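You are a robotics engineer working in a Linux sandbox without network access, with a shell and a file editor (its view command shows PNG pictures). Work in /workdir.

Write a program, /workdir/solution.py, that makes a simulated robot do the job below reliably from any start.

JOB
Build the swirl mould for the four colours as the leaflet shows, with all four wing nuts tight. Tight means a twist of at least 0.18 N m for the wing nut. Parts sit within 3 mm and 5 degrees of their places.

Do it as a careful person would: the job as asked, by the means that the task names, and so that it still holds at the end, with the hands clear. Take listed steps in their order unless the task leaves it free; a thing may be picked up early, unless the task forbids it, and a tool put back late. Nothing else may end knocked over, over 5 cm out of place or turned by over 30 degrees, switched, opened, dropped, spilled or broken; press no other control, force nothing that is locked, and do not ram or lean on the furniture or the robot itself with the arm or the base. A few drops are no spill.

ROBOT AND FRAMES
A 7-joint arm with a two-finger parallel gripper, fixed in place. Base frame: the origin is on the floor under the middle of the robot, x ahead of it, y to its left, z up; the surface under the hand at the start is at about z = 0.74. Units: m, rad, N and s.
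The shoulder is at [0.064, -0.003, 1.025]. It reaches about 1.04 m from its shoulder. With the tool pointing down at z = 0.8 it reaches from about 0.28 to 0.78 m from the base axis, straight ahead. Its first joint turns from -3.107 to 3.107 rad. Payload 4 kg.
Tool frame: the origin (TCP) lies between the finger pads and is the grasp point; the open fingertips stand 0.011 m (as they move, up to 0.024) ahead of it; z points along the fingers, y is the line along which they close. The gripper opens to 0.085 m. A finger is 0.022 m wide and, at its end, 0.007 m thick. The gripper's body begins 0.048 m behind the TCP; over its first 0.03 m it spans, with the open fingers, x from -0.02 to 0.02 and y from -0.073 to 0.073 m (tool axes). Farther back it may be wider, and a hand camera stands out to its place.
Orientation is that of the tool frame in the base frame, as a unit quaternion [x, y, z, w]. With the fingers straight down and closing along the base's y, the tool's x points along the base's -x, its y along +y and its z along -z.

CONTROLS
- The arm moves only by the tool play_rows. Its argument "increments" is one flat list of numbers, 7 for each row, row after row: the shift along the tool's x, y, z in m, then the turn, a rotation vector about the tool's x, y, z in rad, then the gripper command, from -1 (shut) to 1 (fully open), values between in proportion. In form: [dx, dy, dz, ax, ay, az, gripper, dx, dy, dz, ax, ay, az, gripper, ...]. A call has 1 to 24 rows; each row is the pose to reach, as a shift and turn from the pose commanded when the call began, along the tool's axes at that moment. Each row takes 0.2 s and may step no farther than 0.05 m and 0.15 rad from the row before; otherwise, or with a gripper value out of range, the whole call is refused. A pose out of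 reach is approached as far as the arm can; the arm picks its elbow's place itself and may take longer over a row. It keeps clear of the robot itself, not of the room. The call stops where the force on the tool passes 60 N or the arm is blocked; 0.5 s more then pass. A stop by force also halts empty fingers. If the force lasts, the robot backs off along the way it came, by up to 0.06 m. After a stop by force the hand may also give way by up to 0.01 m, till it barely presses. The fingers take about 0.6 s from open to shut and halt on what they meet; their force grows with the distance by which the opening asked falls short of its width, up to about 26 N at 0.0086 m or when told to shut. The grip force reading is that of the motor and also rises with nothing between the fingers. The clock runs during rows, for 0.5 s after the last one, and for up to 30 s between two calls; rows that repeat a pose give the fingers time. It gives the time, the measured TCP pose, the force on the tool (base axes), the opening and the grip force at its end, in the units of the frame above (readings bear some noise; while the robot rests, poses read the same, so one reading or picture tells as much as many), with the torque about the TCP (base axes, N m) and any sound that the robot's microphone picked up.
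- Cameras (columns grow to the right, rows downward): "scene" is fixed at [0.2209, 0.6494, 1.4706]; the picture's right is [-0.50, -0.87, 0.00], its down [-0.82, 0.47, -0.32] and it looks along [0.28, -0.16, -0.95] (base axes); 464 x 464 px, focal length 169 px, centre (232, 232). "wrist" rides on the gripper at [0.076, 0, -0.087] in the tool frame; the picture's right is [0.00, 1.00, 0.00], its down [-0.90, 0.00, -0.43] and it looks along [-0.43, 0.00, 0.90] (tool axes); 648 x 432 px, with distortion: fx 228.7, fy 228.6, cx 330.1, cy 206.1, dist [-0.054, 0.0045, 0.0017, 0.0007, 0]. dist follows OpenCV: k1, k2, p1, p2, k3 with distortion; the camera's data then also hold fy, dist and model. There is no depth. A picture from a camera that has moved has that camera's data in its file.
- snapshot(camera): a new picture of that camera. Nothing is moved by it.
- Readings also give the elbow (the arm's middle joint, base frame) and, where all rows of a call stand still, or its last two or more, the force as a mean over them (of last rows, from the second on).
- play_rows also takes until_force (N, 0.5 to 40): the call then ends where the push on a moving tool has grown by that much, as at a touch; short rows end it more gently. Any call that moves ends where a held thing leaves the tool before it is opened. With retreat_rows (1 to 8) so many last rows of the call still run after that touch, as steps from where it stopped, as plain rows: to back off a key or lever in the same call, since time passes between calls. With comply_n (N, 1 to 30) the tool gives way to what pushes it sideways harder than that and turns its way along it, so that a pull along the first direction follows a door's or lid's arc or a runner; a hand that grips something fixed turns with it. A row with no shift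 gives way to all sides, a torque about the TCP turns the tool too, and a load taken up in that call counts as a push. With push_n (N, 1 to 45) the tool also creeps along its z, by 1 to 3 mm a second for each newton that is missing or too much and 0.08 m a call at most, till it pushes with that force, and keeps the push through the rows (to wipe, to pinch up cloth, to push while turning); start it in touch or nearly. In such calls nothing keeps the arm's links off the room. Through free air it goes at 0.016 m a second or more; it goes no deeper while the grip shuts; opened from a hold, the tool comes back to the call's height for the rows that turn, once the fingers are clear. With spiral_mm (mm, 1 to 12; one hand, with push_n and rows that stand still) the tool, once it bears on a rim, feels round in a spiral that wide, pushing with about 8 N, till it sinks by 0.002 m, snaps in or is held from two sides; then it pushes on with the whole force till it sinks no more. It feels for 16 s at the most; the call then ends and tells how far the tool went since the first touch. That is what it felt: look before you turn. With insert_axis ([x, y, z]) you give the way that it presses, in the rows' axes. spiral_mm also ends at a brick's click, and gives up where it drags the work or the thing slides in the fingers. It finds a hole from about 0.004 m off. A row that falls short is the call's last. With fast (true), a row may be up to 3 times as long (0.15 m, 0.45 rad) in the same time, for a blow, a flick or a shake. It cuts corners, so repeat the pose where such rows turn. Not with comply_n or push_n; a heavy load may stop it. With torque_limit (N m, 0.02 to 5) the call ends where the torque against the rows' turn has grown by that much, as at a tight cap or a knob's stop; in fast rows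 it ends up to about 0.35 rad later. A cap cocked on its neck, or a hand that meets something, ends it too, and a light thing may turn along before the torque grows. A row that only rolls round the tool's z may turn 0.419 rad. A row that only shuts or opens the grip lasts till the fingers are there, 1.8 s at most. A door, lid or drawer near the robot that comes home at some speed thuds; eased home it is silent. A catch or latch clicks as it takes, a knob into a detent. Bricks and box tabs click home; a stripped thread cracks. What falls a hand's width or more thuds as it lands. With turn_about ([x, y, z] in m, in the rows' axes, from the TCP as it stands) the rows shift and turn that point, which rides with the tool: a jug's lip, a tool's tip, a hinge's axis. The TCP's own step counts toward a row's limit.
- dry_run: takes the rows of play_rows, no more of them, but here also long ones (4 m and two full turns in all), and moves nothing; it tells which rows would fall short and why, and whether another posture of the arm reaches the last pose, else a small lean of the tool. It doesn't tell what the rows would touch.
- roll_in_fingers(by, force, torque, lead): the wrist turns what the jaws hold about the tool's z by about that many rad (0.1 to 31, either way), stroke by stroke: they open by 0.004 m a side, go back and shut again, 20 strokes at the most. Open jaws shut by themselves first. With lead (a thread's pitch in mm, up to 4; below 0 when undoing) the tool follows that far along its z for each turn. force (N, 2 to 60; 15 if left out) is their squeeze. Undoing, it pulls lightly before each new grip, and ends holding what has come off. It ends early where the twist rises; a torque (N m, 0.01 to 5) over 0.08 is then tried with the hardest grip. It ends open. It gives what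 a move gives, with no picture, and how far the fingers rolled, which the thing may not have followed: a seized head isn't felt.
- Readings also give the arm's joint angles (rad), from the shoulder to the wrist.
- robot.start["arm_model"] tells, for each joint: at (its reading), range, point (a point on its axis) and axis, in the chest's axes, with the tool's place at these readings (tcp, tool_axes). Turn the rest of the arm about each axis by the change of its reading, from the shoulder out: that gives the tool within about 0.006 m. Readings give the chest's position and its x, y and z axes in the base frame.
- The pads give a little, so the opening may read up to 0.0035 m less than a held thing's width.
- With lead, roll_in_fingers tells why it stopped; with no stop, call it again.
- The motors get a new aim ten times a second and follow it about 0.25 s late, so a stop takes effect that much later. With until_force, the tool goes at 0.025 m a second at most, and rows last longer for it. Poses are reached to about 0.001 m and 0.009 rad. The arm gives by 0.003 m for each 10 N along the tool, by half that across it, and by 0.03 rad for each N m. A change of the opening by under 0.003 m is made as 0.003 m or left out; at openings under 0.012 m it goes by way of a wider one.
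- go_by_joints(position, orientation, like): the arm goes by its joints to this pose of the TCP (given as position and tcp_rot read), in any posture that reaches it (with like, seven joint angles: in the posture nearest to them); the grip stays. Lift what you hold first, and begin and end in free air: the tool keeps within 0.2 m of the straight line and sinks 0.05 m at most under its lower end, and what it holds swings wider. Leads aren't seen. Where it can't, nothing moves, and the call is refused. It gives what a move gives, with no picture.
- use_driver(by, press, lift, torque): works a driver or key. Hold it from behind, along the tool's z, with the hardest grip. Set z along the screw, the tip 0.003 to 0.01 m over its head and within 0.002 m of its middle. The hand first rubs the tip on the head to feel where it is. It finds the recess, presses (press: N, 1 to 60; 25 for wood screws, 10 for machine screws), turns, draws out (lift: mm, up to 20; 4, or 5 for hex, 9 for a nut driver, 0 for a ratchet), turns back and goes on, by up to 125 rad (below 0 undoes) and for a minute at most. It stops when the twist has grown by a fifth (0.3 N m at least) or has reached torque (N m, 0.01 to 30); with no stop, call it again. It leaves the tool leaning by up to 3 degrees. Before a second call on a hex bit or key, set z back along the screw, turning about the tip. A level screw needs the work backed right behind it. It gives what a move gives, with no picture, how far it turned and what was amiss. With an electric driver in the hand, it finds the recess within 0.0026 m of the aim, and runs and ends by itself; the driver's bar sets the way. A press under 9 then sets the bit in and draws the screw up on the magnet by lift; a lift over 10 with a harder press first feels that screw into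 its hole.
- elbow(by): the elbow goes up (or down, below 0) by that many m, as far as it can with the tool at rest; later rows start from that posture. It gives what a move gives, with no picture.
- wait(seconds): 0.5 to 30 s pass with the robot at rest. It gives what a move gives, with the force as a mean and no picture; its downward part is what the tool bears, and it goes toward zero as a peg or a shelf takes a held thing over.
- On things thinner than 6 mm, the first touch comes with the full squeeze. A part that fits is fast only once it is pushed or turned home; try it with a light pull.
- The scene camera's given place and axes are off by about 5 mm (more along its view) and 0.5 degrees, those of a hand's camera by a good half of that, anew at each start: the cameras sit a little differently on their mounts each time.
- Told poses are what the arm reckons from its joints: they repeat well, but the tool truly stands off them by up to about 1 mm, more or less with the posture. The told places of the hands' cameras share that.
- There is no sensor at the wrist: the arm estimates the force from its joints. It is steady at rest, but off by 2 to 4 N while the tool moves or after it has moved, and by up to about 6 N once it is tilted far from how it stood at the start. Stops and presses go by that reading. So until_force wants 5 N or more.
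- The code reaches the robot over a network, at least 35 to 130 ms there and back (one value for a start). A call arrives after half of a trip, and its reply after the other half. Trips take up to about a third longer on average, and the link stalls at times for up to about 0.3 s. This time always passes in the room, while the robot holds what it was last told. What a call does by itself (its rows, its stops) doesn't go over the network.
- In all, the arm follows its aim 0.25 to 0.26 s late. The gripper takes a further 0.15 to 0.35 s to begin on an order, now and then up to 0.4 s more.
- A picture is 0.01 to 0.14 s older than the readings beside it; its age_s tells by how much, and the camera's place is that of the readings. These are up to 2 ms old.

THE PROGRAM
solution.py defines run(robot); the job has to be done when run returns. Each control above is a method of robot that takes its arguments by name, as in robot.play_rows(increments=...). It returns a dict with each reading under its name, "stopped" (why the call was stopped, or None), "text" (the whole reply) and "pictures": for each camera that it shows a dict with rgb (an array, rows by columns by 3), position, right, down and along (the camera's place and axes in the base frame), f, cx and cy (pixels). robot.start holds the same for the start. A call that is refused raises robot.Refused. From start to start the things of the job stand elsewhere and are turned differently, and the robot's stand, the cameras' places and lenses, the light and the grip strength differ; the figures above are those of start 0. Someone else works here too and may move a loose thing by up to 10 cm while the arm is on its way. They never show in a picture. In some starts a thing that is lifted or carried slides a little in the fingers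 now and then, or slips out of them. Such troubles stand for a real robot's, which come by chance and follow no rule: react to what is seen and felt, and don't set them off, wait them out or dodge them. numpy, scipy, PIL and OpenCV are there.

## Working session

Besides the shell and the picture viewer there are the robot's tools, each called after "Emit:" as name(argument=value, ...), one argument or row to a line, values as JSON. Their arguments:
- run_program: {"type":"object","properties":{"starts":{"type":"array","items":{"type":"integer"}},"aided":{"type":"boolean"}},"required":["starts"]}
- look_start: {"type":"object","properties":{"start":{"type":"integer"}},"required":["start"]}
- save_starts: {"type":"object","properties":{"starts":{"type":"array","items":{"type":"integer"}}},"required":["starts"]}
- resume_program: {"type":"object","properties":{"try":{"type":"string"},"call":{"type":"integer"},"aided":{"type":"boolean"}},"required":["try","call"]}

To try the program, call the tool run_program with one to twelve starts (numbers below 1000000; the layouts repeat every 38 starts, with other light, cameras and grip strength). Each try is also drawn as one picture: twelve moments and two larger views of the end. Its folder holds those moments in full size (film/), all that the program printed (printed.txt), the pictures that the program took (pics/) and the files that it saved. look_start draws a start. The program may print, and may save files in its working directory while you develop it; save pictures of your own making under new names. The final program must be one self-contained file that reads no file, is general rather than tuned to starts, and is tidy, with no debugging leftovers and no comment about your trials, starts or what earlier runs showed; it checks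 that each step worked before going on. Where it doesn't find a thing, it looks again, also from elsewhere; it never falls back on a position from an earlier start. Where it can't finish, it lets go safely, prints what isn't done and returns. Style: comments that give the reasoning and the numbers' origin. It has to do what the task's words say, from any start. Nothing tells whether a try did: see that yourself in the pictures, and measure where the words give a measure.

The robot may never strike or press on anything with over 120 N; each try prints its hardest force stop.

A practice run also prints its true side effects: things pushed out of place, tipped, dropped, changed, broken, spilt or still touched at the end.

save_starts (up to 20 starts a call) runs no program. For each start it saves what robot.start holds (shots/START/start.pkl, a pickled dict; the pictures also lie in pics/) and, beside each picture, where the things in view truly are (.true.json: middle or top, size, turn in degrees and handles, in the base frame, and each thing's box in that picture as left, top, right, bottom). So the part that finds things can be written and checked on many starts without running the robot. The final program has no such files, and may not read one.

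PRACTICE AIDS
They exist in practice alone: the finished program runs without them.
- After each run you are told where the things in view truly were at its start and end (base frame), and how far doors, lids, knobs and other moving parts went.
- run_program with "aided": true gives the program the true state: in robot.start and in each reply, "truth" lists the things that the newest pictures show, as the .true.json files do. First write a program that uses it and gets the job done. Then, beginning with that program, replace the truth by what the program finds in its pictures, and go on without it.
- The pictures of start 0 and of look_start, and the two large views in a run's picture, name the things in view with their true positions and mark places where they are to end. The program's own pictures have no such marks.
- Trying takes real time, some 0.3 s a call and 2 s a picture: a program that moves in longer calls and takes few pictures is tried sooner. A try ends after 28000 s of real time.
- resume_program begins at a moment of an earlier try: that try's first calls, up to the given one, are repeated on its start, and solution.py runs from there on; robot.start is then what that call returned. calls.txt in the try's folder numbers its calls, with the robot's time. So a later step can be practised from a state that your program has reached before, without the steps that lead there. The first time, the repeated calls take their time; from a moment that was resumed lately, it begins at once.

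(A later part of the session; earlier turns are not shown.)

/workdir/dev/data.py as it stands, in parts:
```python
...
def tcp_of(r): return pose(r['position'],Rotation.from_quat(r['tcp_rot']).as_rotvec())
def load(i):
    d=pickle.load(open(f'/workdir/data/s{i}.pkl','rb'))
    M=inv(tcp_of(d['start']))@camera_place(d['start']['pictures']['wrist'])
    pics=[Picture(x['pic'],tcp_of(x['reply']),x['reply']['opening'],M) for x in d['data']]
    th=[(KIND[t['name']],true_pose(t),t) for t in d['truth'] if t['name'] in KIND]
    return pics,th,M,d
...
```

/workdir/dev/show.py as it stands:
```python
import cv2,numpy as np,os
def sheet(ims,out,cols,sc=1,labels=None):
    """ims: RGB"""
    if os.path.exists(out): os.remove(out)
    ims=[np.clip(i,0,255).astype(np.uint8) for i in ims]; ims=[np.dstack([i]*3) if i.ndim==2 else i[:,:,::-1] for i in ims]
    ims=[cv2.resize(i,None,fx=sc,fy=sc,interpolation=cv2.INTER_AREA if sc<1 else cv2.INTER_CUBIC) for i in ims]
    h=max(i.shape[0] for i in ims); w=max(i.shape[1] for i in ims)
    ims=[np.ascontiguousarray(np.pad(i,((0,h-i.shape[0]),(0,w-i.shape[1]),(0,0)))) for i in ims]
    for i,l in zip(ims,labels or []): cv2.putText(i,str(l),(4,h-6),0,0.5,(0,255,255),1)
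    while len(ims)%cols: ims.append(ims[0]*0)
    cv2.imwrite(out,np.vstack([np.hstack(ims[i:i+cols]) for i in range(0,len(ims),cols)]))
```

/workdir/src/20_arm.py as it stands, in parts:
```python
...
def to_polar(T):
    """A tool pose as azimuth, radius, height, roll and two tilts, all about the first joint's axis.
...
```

Emit:
run_program(
  starts=[12,13,14,17,18,19,22,28,31,33,34,35],
  aided=true,
)

```text
start 12: the program ran to its end; ended at 31 s after 24 calls; force stops 0; side effects: none; picture: runs/012_start12/film.png
truly, at the start (base frame, m): mould base middle [0.512, 0.283, 0.796], turned 54.0 degrees; brass pin middle [0.22, 0.287, 0.798], turned -54.0 degrees; brass pin middle [0.269, 0.323, 0.798], turned -54.0 degrees; long mould wall middle [0.238, 0.566, 0.783], turned 19.0 degrees; long mould wall middle [0.24, 0.456, 0.783], turned 36.0 degrees; slotted mould end middle [0.217, 0.36, 0.783], turned 36.0 degrees; slotted mould end middle [0.339, 0.448, 0.783], turned 36.0 degrees; divider middle [0.713, -0.011, 0.796], turned 45.0 degrees; divider middle [0.74, -0.038, 0.796], turned -135.0 degrees; divider middle [0.766, -0.065, 0.796], turned 45.0 degrees; spacer comb middle [0.394, 0.447, 0.762], turned -144.0 degrees; clamp bar middle [0.676, 0.124, 0.76], turned -45.0 degrees; clamp bar middle [0.722, 0.078, 0.76], turned -45.0 degrees; wing nut middle [0.47, 0.052, 0.747], turned 169.0 degrees; wing nut middle [0.302, 0.184, 0.747], turned 37.0 degrees; mould wall board middle [0.257, 0.432, 0.756], turned -54.0 degrees
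truly, at the end (base frame, m): mould base middle [0.512, 0.283, 0.796], turned 54.0 degrees; brass pin middle [0.22, 0.287, 0.798], turned -54.0 degrees; brass pin middle [0.269, 0.323, 0.798], turned -54.0 degrees; long mould wall middle [0.238, 0.566, 0.783], turned 19.0 degrees; long mould wall middle [0.24, 0.456, 0.783], turned 36.0 degrees; slotted mould end middle [0.217, 0.36, 0.783], turned 36.0 degrees; slotted mould end middle [0.339, 0.448, 0.783], turned 36.0 degrees; divider middle [0.713, -0.011, 0.796], turned 45.0 degrees; divider middle [0.74, -0.038, 0.796], turned -135.0 degrees; divider middle [0.766, -0.065, 0.796], turned 45.0 degrees; spacer comb middle [0.394, 0.447, 0.762], turned -144.0 degrees; clamp bar middle [0.676, 0.124, 0.76], turned -45.0 degrees; clamp bar middle [0.722, 0.078, 0.76], turned -45.0 degrees; wing nut middle [0.47, 0.052, 0.747], turned 169.0 degrees; wing nut middle [0.302, 0.184, 0.747], turned 37.0 degrees; swirl mould leaflet middle [0.714, 0.487, 0.873], turned -43.0 degrees

start 13: the program ran to its end; ended at 35 s after 25 calls; force stops 0; side effects: none; picture: runs/012_start13/film.png
truly, at the start (base frame, m): mould base middle [0.568, -0.09, 0.796], turned -82.0 degrees; brass pin middle [0.335, 0.126, 0.798], turned -89.0 degrees; brass pin middle [0.395, 0.127, 0.798], turned -89.0 degrees; long mould wall middle [0.483, 0.324, 0.783], turned 174.0 degrees; long mould wall middle [0.448, 0.252, 0.783], turned 1.0 degrees; slotted mould end middle [0.374, 0.187, 0.783], turned 1.0 degrees; slotted mould end middle [0.524, 0.188, 0.783], turned 1.0 degrees; divider middle [0.446, -0.412, 0.796], turned 0.0 degrees; divider middle [0.446, -0.45, 0.796], turned -180.0 degrees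; divider middle [0.446, -0.488, 0.796], turned 0.0 degrees; spacer comb middle [0.315, -0.08, 0.754], turned -97.0 degrees; clamp bar middle [0.516, -0.29, 0.76], turned -90.0 degrees; clamp bar middle [0.516, -0.355, 0.76], turned -90.0 degrees; wing nut middle [0.32, -0.212, 0.747], turned 79.0 degrees; wing nut middle [0.433, -0.338, 0.755], turned -89.0 degrees; wing nut middle [0.376, -0.156, 0.747], turned -65.0 degrees
truly, at the end (base frame, m): mould base middle [0.568, -0.09, 0.796], turned -82.0 degrees; brass pin middle [0.335, 0.126, 0.798], turned -89.0 degrees; brass pin middle [0.395, 0.127, 0.798], turned -89.0 degrees; long mould wall middle [0.483, 0.324, 0.783], turned 174.0 degrees; long mould wall middle [0.448, 0.252, 0.783], turned 1.0 degrees; slotted mould end middle [0.374, 0.187, 0.783], turned 1.0 degrees; slotted mould end middle [0.524, 0.188, 0.783], turned 1.0 degrees; divider middle [0.446, -0.412, 0.796], turned 0.0 degrees; divider middle [0.446, -0.45, 0.796], turned -180.0 degrees; divider middle [0.446, -0.488, 0.796], turned 0.0 degrees; spacer comb middle [0.315, -0.08, 0.754], turned -97.0 degrees; clamp bar middle [0.516, -0.29, 0.76], turned -90.0 degrees; clamp bar middle [0.516, -0.355, 0.76], turned -90.0 degrees; wing nut middle [0.32, -0.212, 0.747], turned 79.0 degrees; wing nut middle [0.376, -0.156, 0.747], turned -65.0 degrees; wing nut middle [0.447, -0.147, 0.747], turned 46.0 degrees

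start 14: the program ran to its end; ended at 31 s after 24 calls; force stops 0; side effects: none; picture: runs/012_start14/film.png
truly, at the start (base frame, m): mould base middle [0.506, 0.49, 0.796], turned 41.0 degrees; brass pin middle [0.233, 0.491, 0.798], turned -51.0 degrees; brass pin middle [0.28, 0.529, 0.798], turned -51.0 degrees; long mould wall middle [0.139, 0.705, 0.783], turned 61.0 degrees; long mould wall middle [0.244, 0.661, 0.783], turned 39.0 degrees; slotted mould end middle [0.226, 0.563, 0.783], turned 39.0 degrees; slotted mould end middle [0.343, 0.657, 0.783], turned 39.0 degrees; divider middle [0.716, 0.21, 0.796], turned 47.0 degrees; divider middle [0.743, 0.184, 0.796], turned -133.0 degrees; divider middle [0.771, 0.158, 0.796], turned 47.0 degrees; spacer comb middle [0.341, 0.584, 0.762], turned -134.0 degrees; clamp bar middle [0.674, 0.345, 0.76], turned -43.0 degrees; clamp bar middle [0.722, 0.3, 0.76], turned -43.0 degrees; wing nut middle [0.748, 0.083, 0.747], turned 14.0 degrees; wing nut middle [0.64, 0.213, 0.758], turned -48.0 degrees; wing nut middle [0.536, 0.178, 0.755], turned 82.0 degrees
truly, at the end (base frame, m): mould base middle [0.506, 0.49, 0.796], turned 41.0 degrees; brass pin middle [0.233, 0.491, 0.798], turned -51.0 degrees; brass pin middle [0.28, 0.529, 0.798], turned -51.0 degrees; long mould wall middle [0.139, 0.705, 0.783], turned 61.0 degrees; long mould wall middle [0.244, 0.661, 0.783], turned 39.0 degrees; slotted mould end middle [0.226, 0.563, 0.783], turned 39.0 degrees; slotted mould end middle [0.343, 0.657, 0.783], turned 39.0 degrees; divider middle [0.716, 0.21, 0.796], turned 47.0 degrees; divider middle [0.743, 0.184, 0.796], turned -133.0 degrees; divider middle [0.771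, 0.158, 0.796], turned 47.0 degrees; spacer comb middle [0.341, 0.584, 0.762], turned -134.0 degrees; clamp bar middle [0.674, 0.345, 0.76], turned -43.0 degrees; clamp bar middle [0.722, 0.3, 0.76], turned -43.0 degrees; wing nut middle [0.748, 0.083, 0.747], turned 14.0 degrees; wing nut middle [0.328, 0.383, 0.747], turned 170.0 degrees; swirl mould leaflet middle [0.739, 0.658, 0.873], turned -42.0 degrees

start 17: the program ran to its end; ended at 31 s after 24 calls; force stops 1, the hardest at 63 N; side effects: none; picture: runs/012_start17/film.png
truly, at the start (base frame, m): mould base middle [0.551, 0.303, 0.796], turned -179.0 degrees; brass pin middle [0.258, 0.337, 0.798], turned -48.0 degrees; brass pin middle [0.302, 0.377, 0.798], turned -48.0 degrees; long mould wall middle [0.23, 0.57, 0.783], turned -133.0 degrees; long mould wall middle [0.26, 0.506, 0.783], turned 42.0 degrees; slotted mould end middle [0.247, 0.408, 0.783], turned 42.0 degrees; slotted mould end middle [0.359, 0.508, 0.783], turned 42.0 degrees; divider middle [0.748, 0.024, 0.796], turned 45.0 degrees; divider middle [0.775, -0.003, 0.796], turned -135.0 degrees; divider middle [0.802, -0.03, 0.796], turned 45.0 degrees; spacer comb middle [0.395, 0.46, 0.762], turned 42.0 degrees; clamp bar middle [0.711, 0.16, 0.76], turned -45.0 degrees; clamp bar middle [0.757, 0.114, 0.76], turned -45.0 degrees; wing nut middle [0.504, 0.066, 0.747], turned 151.0 degrees; wing nut middle [0.592, -0.047, 0.747], turned -111.0 degrees; wing nut middle [0.454, 0.109, 0.747], turned -97.0 degrees
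truly, at the end (base frame, m): mould base middle [0.551, 0.303, 0.796], turned -179.0 degrees; brass pin middle [0.258, 0.337, 0.798], turned -48.0 degrees; brass pin middle [0.302, 0.377, 0.798], turned -48.0 degrees; long mould wall middle [0.23, 0.57, 0.783], turned -133.0 degrees; long mould wall middle [0.26, 0.506, 0.783], turned 42.0 degrees; slotted mould end middle [0.247, 0.408, 0.783], turned 42.0 degrees; slotted mould end middle [0.359, 0.508, 0.783], turned 42.0 degrees; divider middle [0.748, 0.024, 0.796], turned 45.0 degrees; divider middle [0.775, -0.003, 0.796], turned -135.0 degrees; divider middle [0.802, -0.03, 0.796], turned 45.0 degrees; spacer comb middle [0.395, 0.46, 0.762], turned 42.0 degrees; clamp bar middle [0.711, 0.16, 0.76], turned -45.0 degrees; clamp bar middle [0.757, 0.114, 0.76], turned -45.0 degrees; wing nut middle [0.504, 0.066, 0.747], turned 151.0 degrees; wing nut middle [0.592, -0.047, 0.747], turned -111.0 degrees; wing nut middle [0.454, 0.109, 0.747], turned -97.0 degrees

start 18: the program ran to its end; ended at 31 s after 24 calls; force stops 0; side effects: none; picture: runs/012_start18/film.png
truly, at the start (base frame, m): mould base middle [0.503, 0.384, 0.796], turned -49.0 degrees; brass pin middle [0.213, 0.397, 0.798], turned -45.0 degrees; brass pin middle [0.255, 0.439, 0.798], turned -45.0 degrees; long mould wall middle [0.16, 0.612, 0.783], turned 45.0 degrees; long mould wall middle [0.205, 0.593, 0.783], turned -138.0 degrees; slotted mould end middle [0.199, 0.467, 0.783], turned 45.0 degrees; slotted mould end middle [0.305, 0.573, 0.783], turned 45.0 degrees; divider middle [0.677, 0.095, 0.796], turned 45.0 degrees; divider middle [0.704, 0.068, 0.796], turned -135.0 degrees; divider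 middle [0.731, 0.041, 0.796], turned 45.0 degrees; spacer comb middle [0.344, 0.528, 0.762], turned 45.0 degrees; clamp bar middle [0.641, 0.231, 0.76], turned -45.0 degrees; clamp bar middle [0.687, 0.185, 0.76], turned -45.0 degrees; wing nut middle [0.565, 0.002, 0.755], turned 108.0 degrees; wing nut middle [0.388, 0.185, 0.747], turned 80.0 degrees; wing nut middle [0.323, 0.377, 0.747], turned -117.0 degrees
truly, at the end (base frame, m): mould base middle [0.503, 0.384, 0.796], turned -49.0 degrees; brass pin middle [0.213, 0.397, 0.798], turned -45.0 degrees; brass pin middle [0.255, 0.439, 0.798], turned -45.0 degrees; long mould wall middle [0.16, 0.612, 0.783], turned 45.0 degrees; long mould wall middle [0.205, 0.593, 0.783], turned -138.0 degrees; slotted mould end middle [0.199, 0.467, 0.783], turned 45.0 degrees; slotted mould end middle [0.305, 0.573, 0.783], turned 45.0 degrees; divider middle [0.677, 0.095, 0.796], turned 45.0 degrees; divider middle [0.704, 0.068, 0.796], turned -135.0 degrees; divider middle [0.731, 0.041, 0.796], turned 45.0 degrees; spacer comb middle [0.344, 0.528, 0.762], turned 45.0 degrees; clamp bar middle [0.641, 0.231, 0.76], turned -45.0 degrees; clamp bar middle [0.687, 0.185, 0.76], turned -45.0 degrees; wing nut middle [0.565, 0.002, 0.755], turned 108.0 degrees; wing nut middle [0.388, 0.185, 0.747], turned 80.0 degrees; wing nut middle [0.323, 0.377, 0.747], turned -117.0 degrees

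start 19: the program ran to its end; ended at 36 s after 25 calls; force stops 1, the hardest at 71 N; side effects: none; picture: runs/012_start19/film.png
truly, at the start (base frame, m): mould base middle [0.54, 0.312, 0.796], turned 48.0 degrees; brass pin middle [0.313, 0.309, 0.798], turned -39.0 degrees; brass pin middle [0.35, 0.356, 0.798], turned -39.0 degrees; long mould wall middle [0.214, 0.64, 0.775], turned 42.0 degrees; long mould wall middle [0.287, 0.476, 0.783], turned 51.0 degrees; slotted mould end middle [0.291, 0.377, 0.783], turned 51.0 degrees; slotted mould end middle [0.384, 0.495, 0.783], turned 51.0 degrees; divider middle [0.748, 0.024, 0.796], turned 45.0 degrees; divider middle [0.775, -0.003, 0.796], turned -135.0 degrees; divider middle [0.802, -0.03, 0.796], turned 45.0 degrees; spacer comb middle [0.393, 0.175, 0.754], turned 161.0 degrees; clamp bar middle [0.711, 0.16, 0.76], turned -45.0 degrees; clamp bar middle [0.757, 0.114, 0.76], turned -45.0 degrees; wing nut middle [0.575, -0.032, 0.748], turned -48.0 degrees; wing nut middle [0.672, 0.029, 0.758], turned -50.0 degrees; wing nut middle [0.567, 0.158, 0.747], turned 9.0 degrees
truly, at the end (base frame, m): mould base middle [0.54, 0.312, 0.796], turned 48.0 degrees; brass pin middle [0.313, 0.309, 0.798], turned -39.0 degrees; brass pin middle [0.35, 0.356, 0.798], turned -39.0 degrees; long mould wall middle [0.214, 0.64, 0.775], turned 42.0 degrees; long mould wall middle [0.287, 0.476, 0.783], turned 51.0 degrees; slotted mould end middle [0.291, 0.377, 0.783], turned 51.0 degrees; slotted mould end middle [0.384, 0.495, 0.783], turned 51.0 degrees; divider middle [0.748, 0.024, 0.796], turned 45.0 degrees; divider middle [0.775, -0.003, 0.796], turned -135.0 degrees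; divider middle [0.802, -0.03, 0.796], turned 45.0 degrees; spacer comb middle [0.393, 0.175, 0.754], turned 161.0 degrees; clamp bar middle [0.711, 0.16, 0.76], turned -45.0 degrees; clamp bar middle [0.757, 0.114, 0.76], turned -45.0 degrees; wing nut middle [0.575, -0.032, 0.748], turned -48.0 degrees; wing nut middle [0.672, 0.029, 0.758], turned -50.0 degrees; wing nut middle [0.567, 0.158, 0.747], turned 9.0 degrees

start 22: the program ran to its end; ended at 32 s after 24 calls; force stops 0; side effects: none; picture: runs/012_start22/film.png
truly, at the start (base frame, m): mould base middle [0.411, 0.362, 0.796], turned 70.0 degrees; long mould wall middle [0.1, 0.629, 0.783], turned 40.0 degrees; long mould wall middle [0.114, 0.558, 0.783], turned 43.0 degrees; slotted mould end middle [0.104, 0.459, 0.783], turned 43.0 degrees; slotted mould end middle [0.214, 0.561, 0.783], turned 43.0 degrees; divider middle [0.607, 0.095, 0.796], turned 45.0 degrees; divider middle [0.634, 0.068, 0.796], turned -135.0 degrees; divider middle [0.66, 0.041, 0.796], turned 45.0 degrees; spacer comb middle [0.29, 0.543, 0.762], turned -156.0 degrees; clamp bar middle [0.57, 0.23, 0.76], turned -45.0 degrees; clamp bar middle [0.616, 0.184, 0.76], turned -45.0 degrees; wing nut middle [0.413, 0.088, 0.755], turned -87.0 degrees; wing nut middle [0.531, 0.1, 0.758], turned -50.0 degrees; wing nut middle [0.327, 0.167, 0.747], turned 140.0 degrees; wing nut middle [0.263, 0.235, 0.747], turned -87.0 degrees; divider board middle [0.588, 0.114, 0.753], turned -45.0 degrees
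truly, at the end (base frame, m): mould base middle [0.411, 0.362, 0.796], turned 70.0 degrees; brass pin middle [0.115, 0.388, 0.798], turned -47.0 degrees; long mould wall middle [0.1, 0.629, 0.783], turned 40.0 degrees; long mould wall middle [0.114, 0.558, 0.783], turned 43.0 degrees; slotted mould end middle [0.104, 0.459, 0.783], turned 43.0 degrees; slotted mould end middle [0.214, 0.561, 0.783], turned 43.0 degrees; divider middle [0.607, 0.095, 0.796], turned 45.0 degrees; divider middle [0.634, 0.068, 0.796], turned -135.0 degrees; divider middle [0.66, 0.041, 0.796], turned 45.0 degrees; spacer comb middle [0.29, 0.543, 0.762], turned -156.0 degrees; clamp bar middle [0.57, 0.23, 0.76], turned -45.0 degrees; clamp bar middle [0.616, 0.184, 0.76], turned -45.0 degrees; wing nut middle [0.413, 0.088, 0.755], turned -87.0 degrees; wing nut middle [0.327, 0.167, 0.747], turned 140.0 degrees; wing nut middle [0.263, 0.235, 0.747], turned -87.0 degrees; swirl mould leaflet middle [0.659, 0.571, 0.873], turned -57.0 degrees

start 28: the program ran to its end; ended at 31 s after 24 calls; force stops 0; side effects: none; picture: runs/012_start28/film.png
truly, at the start (base frame, m): mould base middle [0.514, 0.327, 0.796], turned -54.0 degrees; brass pin middle [0.202, 0.33, 0.798], turned -44.0 degrees; brass pin middle [0.244, 0.373, 0.798], turned -44.0 degrees; long mould wall middle [0.1, 0.635, 0.78], turned 92.0 degrees; long mould wall middle [0.193, 0.5, 0.783], turned 46.0 degrees; slotted mould end middle [0.187, 0.401, 0.783], turned 46.0 degrees; slotted mould end middle [0.292, 0.508, 0.783], turned 46.0 degrees; divider middle [0.677, 0.024, 0.796], turned 45.0 degrees; divider middle [0.704, -0.003, 0.796], turned -135.0 degrees; divider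 middle [0.731, -0.03, 0.796], turned 45.0 degrees; spacer comb middle [0.39, 0.522, 0.761], turned -158.0 degrees; clamp bar middle [0.641, 0.16, 0.76], turned -45.0 degrees; clamp bar middle [0.687, 0.114, 0.76], turned -45.0 degrees; wing nut middle [0.515, 0.15, 0.747], turned 172.0 degrees; wing nut middle [0.629, 0.04, 0.755], turned 167.0 degrees; wing nut middle [0.358, 0.155, 0.747], turned 160.0 degrees
truly, at the end (base frame, m): mould base middle [0.514, 0.327, 0.796], turned -54.0 degrees; brass pin middle [0.202, 0.33, 0.798], turned -44.0 degrees; brass pin middle [0.244, 0.373, 0.798], turned -44.0 degrees; long mould wall middle [0.1, 0.635, 0.78], turned 92.0 degrees; long mould wall middle [0.193, 0.5, 0.783], turned 46.0 degrees; slotted mould end middle [0.187, 0.401, 0.783], turned 46.0 degrees; slotted mould end middle [0.292, 0.508, 0.783], turned 46.0 degrees; divider middle [0.677, 0.024, 0.796], turned 45.0 degrees; divider middle [0.704, -0.003, 0.796], turned -135.0 degrees; divider middle [0.731, -0.03, 0.796], turned 45.0 degrees; spacer comb middle [0.39, 0.522, 0.761], turned -158.0 degrees; clamp bar middle [0.641, 0.16, 0.76], turned -45.0 degrees; clamp bar middle [0.687, 0.114, 0.76], turned -45.0 degrees; wing nut middle [0.515, 0.15, 0.747], turned 172.0 degrees; wing nut middle [0.358, 0.155, 0.747], turned 160.0 degrees; wing nut middle [0.861, -0.066, 0.747], turned 112.0 degrees

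start 31: the program ran to its end; ended at 34 s after 25 calls; force stops 0; side effects: none; picture: runs/012_start31/film.png
truly, at the start (base frame, m): mould base middle [0.52, 0.395, 0.796], turned 64.0 degrees; brass pin middle [0.261, 0.397, 0.798], turned -44.0 degrees; brass pin middle [0.302, 0.441, 0.798], turned -44.0 degrees; long mould wall middle [0.132, 0.668, 0.78], turned 82.0 degrees; long mould wall middle [0.249, 0.567, 0.783], turned 46.0 degrees; slotted mould end middle [0.245, 0.468, 0.783], turned 46.0 degrees; slotted mould end middle [0.348, 0.576, 0.783], turned 46.0 degrees; divider middle [0.746, 0.105, 0.796], turned 46.0 degrees; divider middle [0.774, 0.079, 0.796], turned -134.0 degrees; divider middle [0.801, 0.052, 0.796], turned 46.0 degrees; spacer comb middle [0.438, 0.564, 0.762], turned -154.0 degrees; clamp bar middle [0.708, 0.24, 0.76], turned -44.0 degrees; clamp bar middle [0.754, 0.195, 0.76], turned -44.0 degrees; wing nut middle [0.678, 0.328, 0.747], turned 146.0 degrees; wing nut middle [0.525, 0.111, 0.747], turned -71.0 degrees; mould wall board middle [0.271, 0.546, 0.756], turned -44.0 degrees
truly, at the end (base frame, m): mould base middle [0.52, 0.395, 0.796], turned 64.0 degrees; brass pin middle [0.261, 0.397, 0.798], turned -44.0 degrees; brass pin middle [0.302, 0.441, 0.798], turned -44.0 degrees; long mould wall middle [0.132, 0.668, 0.78], turned 82.0 degrees; long mould wall middle [0.249, 0.567, 0.783], turned 46.0 degrees; slotted mould end middle [0.245, 0.468, 0.783], turned 46.0 degrees; slotted mould end middle [0.348, 0.576, 0.783], turned 46.0 degrees; divider middle [0.746, 0.105, 0.796], turned 46.0 degrees; divider middle [0.774, 0.079, 0.796], turned -134.0 degrees; divider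 middle [0.801, 0.052, 0.796], turned 46.0 degrees; spacer comb middle [0.438, 0.564, 0.762], turned -154.0 degrees; clamp bar middle [0.708, 0.24, 0.76], turned -44.0 degrees; clamp bar middle [0.754, 0.195, 0.76], turned -44.0 degrees; wing nut middle [0.678, 0.328, 0.747], turned 146.0 degrees; wing nut middle [0.525, 0.111, 0.747], turned -71.0 degrees; swirl mould leaflet middle [0.767, 0.611, 0.873], turned -34.0 degrees

start 33: the program ran to its end; ended at 31 s after 24 calls; force stops 1, the hardest at 62 N; side effects: none; picture: runs/012_start33/film.png
truly, at the start (base frame, m): mould base middle [0.564, 0.326, 0.796], turned -48.0 degrees; brass pin middle [0.243, 0.291, 0.798], turned -39.0 degrees; brass pin middle [0.281, 0.337, 0.798], turned -39.0 degrees; long mould wall middle [0.103, 0.561, 0.775], turned 60.0 degrees; long mould wall middle [0.22, 0.459, 0.783], turned 51.0 degrees; slotted mould end middle [0.222, 0.36, 0.783], turned 51.0 degrees; slotted mould end middle [0.317, 0.476, 0.783], turned 51.0 degrees; divider middle [0.713, -0.011, 0.796], turned 45.0 degrees; divider middle [0.74, -0.038, 0.796], turned -135.0 degrees; divider middle [0.766, -0.065, 0.796], turned 45.0 degrees; spacer comb middle [0.396, 0.146, 0.754], turned 80.0 degrees; clamp bar middle [0.676, 0.124, 0.76], turned -45.0 degrees; clamp bar middle [0.722, 0.078, 0.76], turned -45.0 degrees; wing nut middle [0.637, -0.006, 0.758], turned -50.0 degrees; wing nut middle [0.501, -0.024, 0.75], turned 14.0 degrees; wing nut middle [0.55, 0.129, 0.747], turned -23.0 degrees
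truly, at the end (base frame, m): mould base middle [0.564, 0.326, 0.796], turned -48.0 degrees; brass pin middle [0.243, 0.291, 0.798], turned -39.0 degrees; brass pin middle [0.281, 0.337, 0.798], turned -39.0 degrees; long mould wall middle [0.103, 0.561, 0.775], turned 60.0 degrees; long mould wall middle [0.22, 0.459, 0.783], turned 51.0 degrees; slotted mould end middle [0.222, 0.36, 0.783], turned 51.0 degrees; slotted mould end middle [0.317, 0.476, 0.783], turned 51.0 degrees; divider middle [0.713, -0.011, 0.796], turned 45.0 degrees; divider middle [0.74, -0.038, 0.796], turned -135.0 degrees; divider middle [0.766, -0.065, 0.796], turned 45.0 degrees; spacer comb middle [0.396, 0.146, 0.754], turned 80.0 degrees; clamp bar middle [0.676, 0.124, 0.76], turned -45.0 degrees; clamp bar middle [0.722, 0.078, 0.76], turned -45.0 degrees; wing nut middle [0.55, 0.129, 0.747], turned -23.0 degrees; swirl mould leaflet middle [0.709, 0.489, 0.873], turned -54.0 degrees; mould wall board middle [0.243, 0.44, 0.756], turned -39.0 degrees

start 34: the program ran to its end; ended at 35 s after 24 calls; force stops 0; side effects: none; picture: runs/012_start34/film.png
truly, at the start (base frame, m): mould base middle [0.539, 0.376, 0.796], turned 63.0 degrees; brass pin middle [0.259, 0.409, 0.798], turned -42.0 degrees; brass pin middle [0.299, 0.454, 0.798], turned -42.0 degrees; long mould wall middle [0.123, 0.691, 0.775], turned 46.0 degrees; long mould wall middle [0.242, 0.578, 0.783], turned 48.0 degrees; slotted mould end middle [0.241, 0.479, 0.783], turned 48.0 degrees; slotted mould end middle [0.34, 0.591, 0.783], turned 48.0 degrees; divider middle [0.713, 0.13, 0.796], turned 45.0 degrees; divider middle [0.74, 0.103, 0.796], turned -135.0 degrees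; divider middle [0.767, 0.076, 0.796], turned 45.0 degrees; spacer comb middle [0.467, 0.553, 0.754], turned 79.0 degrees; clamp bar middle [0.676, 0.266, 0.76], turned -45.0 degrees; clamp bar middle [0.722, 0.22, 0.76], turned -45.0 degrees; wing nut middle [0.795, -0.043, 0.747], turned -121.0 degrees; wing nut middle [0.637, 0.135, 0.758], turned -50.0 degrees; wing nut middle [0.866, 0.039, 0.747], turned 40.0 degrees
truly, at the end (base frame, m): mould base middle [0.539, 0.376, 0.796], turned 63.0 degrees; brass pin middle [0.259, 0.409, 0.798], turned -42.0 degrees; brass pin middle [0.299, 0.454, 0.798], turned -42.0 degrees; long mould wall middle [0.123, 0.691, 0.775], turned 46.0 degrees; long mould wall middle [0.242, 0.578, 0.783], turned 48.0 degrees; slotted mould end middle [0.241, 0.479, 0.783], turned 48.0 degrees; slotted mould end middle [0.34, 0.591, 0.783], turned 48.0 degrees; divider middle [0.713, 0.13, 0.796], turned 45.0 degrees; divider middle [0.74, 0.103, 0.796], turned -135.0 degrees; divider middle [0.767, 0.076, 0.796], turned 45.0 degrees; spacer comb middle [0.467, 0.553, 0.754], turned 79.0 degrees; clamp bar middle [0.676, 0.266, 0.76], turned -45.0 degrees; clamp bar middle [0.722, 0.22, 0.76], turned -45.0 degrees; wing nut middle [0.795, -0.043, 0.747], turned -121.0 degrees; swirl mould leaflet middle [0.704, 0.637, 0.873], turned -37.0 degrees; divider board middle [0.694, 0.149, 0.753], turned -45.0 degrees

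start 35: the program ran to its end; ended at 31 s after 24 calls; force stops 0; side effects: none; picture: runs/012_start35/film.png
truly, at the start (base frame, m): mould base middle [0.47, 0.38, 0.796], turned 22.0 degrees; brass pin middle [0.179, 0.415, 0.798], turned -49.0 degrees; brass pin middle [0.224, 0.455, 0.798], turned -49.0 degrees; long mould wall middle [0.079, 0.658, 0.781], turned -169.0 degrees; long mould wall middle [0.184, 0.585, 0.783], turned 41.0 degrees; slotted mould end middle [0.17, 0.487, 0.783], turned 41.0 degrees; slotted mould end middle [0.283, 0.585, 0.783], turned 41.0 degrees; divider middle [0.642, 0.13, 0.796], turned 45.0 degrees; divider middle [0.669, 0.103, 0.796], turned -135.0 degrees; divider middle [0.696, 0.076, 0.796], turned 45.0 degrees; spacer comb middle [0.346, 0.488, 0.751], turned 36.0 degrees; clamp bar middle [0.605, 0.266, 0.76], turned -45.0 degrees; clamp bar middle [0.651, 0.22, 0.76], turned -45.0 degrees; wing nut middle [0.456, 0.094, 0.749], turned 142.0 degrees; wing nut middle [0.571, 0.153, 0.755], turned -160.0 degrees; wing nut middle [0.346, 0.225, 0.747], turned 27.0 degrees
truly, at the end (base frame, m): mould base middle [0.47, 0.38, 0.796], turned 22.0 degrees; brass pin middle [0.179, 0.415, 0.798], turned -49.0 degrees; brass pin middle [0.224, 0.455, 0.798], turned -49.0 degrees; long mould wall middle [0.079, 0.658, 0.781], turned -169.0 degrees; long mould wall middle [0.184, 0.585, 0.783], turned 41.0 degrees; slotted mould end middle [0.17, 0.487, 0.783], turned 41.0 degrees; slotted mould end middle [0.283, 0.585, 0.783], turned 41.0 degrees; divider middle [0.642, 0.13, 0.796], turned 45.0 degrees; divider middle [0.669, 0.103, 0.796], turned -135.0 degrees; divider middle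 [0.696, 0.076, 0.796], turned 45.0 degrees; spacer comb middle [0.346, 0.488, 0.751], turned 36.0 degrees; clamp bar middle [0.605, 0.266, 0.76], turned -45.0 degrees; clamp bar middle [0.651, 0.22, 0.76], turned -45.0 degrees; wing nut middle [0.456, 0.094, 0.749], turned 142.0 degrees; wing nut middle [0.346, 0.225, 0.747], turned 27.0 degrees; swirl mould leaflet middle [0.68, 0.597, 0.873], turned -50.0 degrees
```

```bash
cd /workdir; for i in 12 13 14 17 18 19 22 28 31 33 34 35; do cp runs/012_start$i/survey.pkl data/s$i.pkl; done; cat > dev/t4.py <<'EOF'
from data import *
ims=[]
for i in (17,19,33):
    pics,th,M,d=load(i)
    for k,x in enumerate(d['data']):
        if x['reply']['stopped']: print(i,k,to_polar(tcp_of(x['reply'])),x['reply']['position'],x['reply']['text'][:400]); ims+=[pics[k].rgb,d['start']['pictures']['scene']['rgb'][:432]]
sheet(ims[::2]+ims[1::2],'v/a.png',3,1)
EOF
python dev/t4.py
```

```text
17 8 [ 1.842  0.544  1.085  1.568 -0.046 -0.068] [-0.0858, 0.524, 1.0852] time_s: 17.8
position: [-0.0858, 0.524, 1.0852]
tcp_rot: [-0.134, 0.99, 0.037, 0.018]
force: [3.6, -3.0, 3.1]
ft_torque: [0.06, 0.26, -0.06]
opening: 0.0851
finger_force: 0.1
joint angles: [1.663, 0.553, -0.408, 1.028, 0.267, 1.538, 1.4]
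elbow: [0.0458, 0.219, 1.3842]
joints allow a turn about the tool's z of: [0.524, -1.92]
chest position: [-0.0, -0.0001, 1.0248]
chest axes: [[1.0, 0.0, -0.0002],
19 8 [ 1.851  0.542  1.083  1.552 -0.021 -0.058] [-0.0897, 0.5205, 1.0834] time_s: 23.1
position: [-0.0897, 0.5205, 1.0834]
tcp_rot: [-0.13, 0.991, 0.03, 0.006]
force: [1.9, -1.4, -0.4]
ft_torque: [0.21, -0.11, -0.31]
opening: 0.0849
finger_force: 0.2
joint angles: [1.536, 0.606, -0.686, 1.023, 0.403, 1.574, 1.295]
elbow: [0.075, 0.2359, 1.3729]
joints allow a turn about the tool's z of: [1.745, -1.92]
chest position: [0.0003, -0.0001, 1.0248]
chest axes: [[1.0, 0.0, -0.
33 8 [ 1.84   0.544  1.083  1.569 -0.039 -0.061] [-0.0846, 0.5249, 1.0833] time_s: 17.9
position: [-0.0846, 0.5249, 1.0833]
tcp_rot: [-0.133, 0.991, 0.033, 0.015]
force: [3.8, -2.1, 0.9]
ft_torque: [0.26, 0.21, -0.26]
opening: 0.0851
finger_force: 0.0
joint angles: [1.644, 0.565, -0.442, 1.021, 0.281, 1.546, 1.393]
elbow: [0.05, 0.223, 1.382]
joints allow a turn about the tool's z of: [0.698, -1.92]
chest position: [-0.0, -0.0001, 1.0248]
chest axes: [[1.0, 0.0, -0.0002]
```

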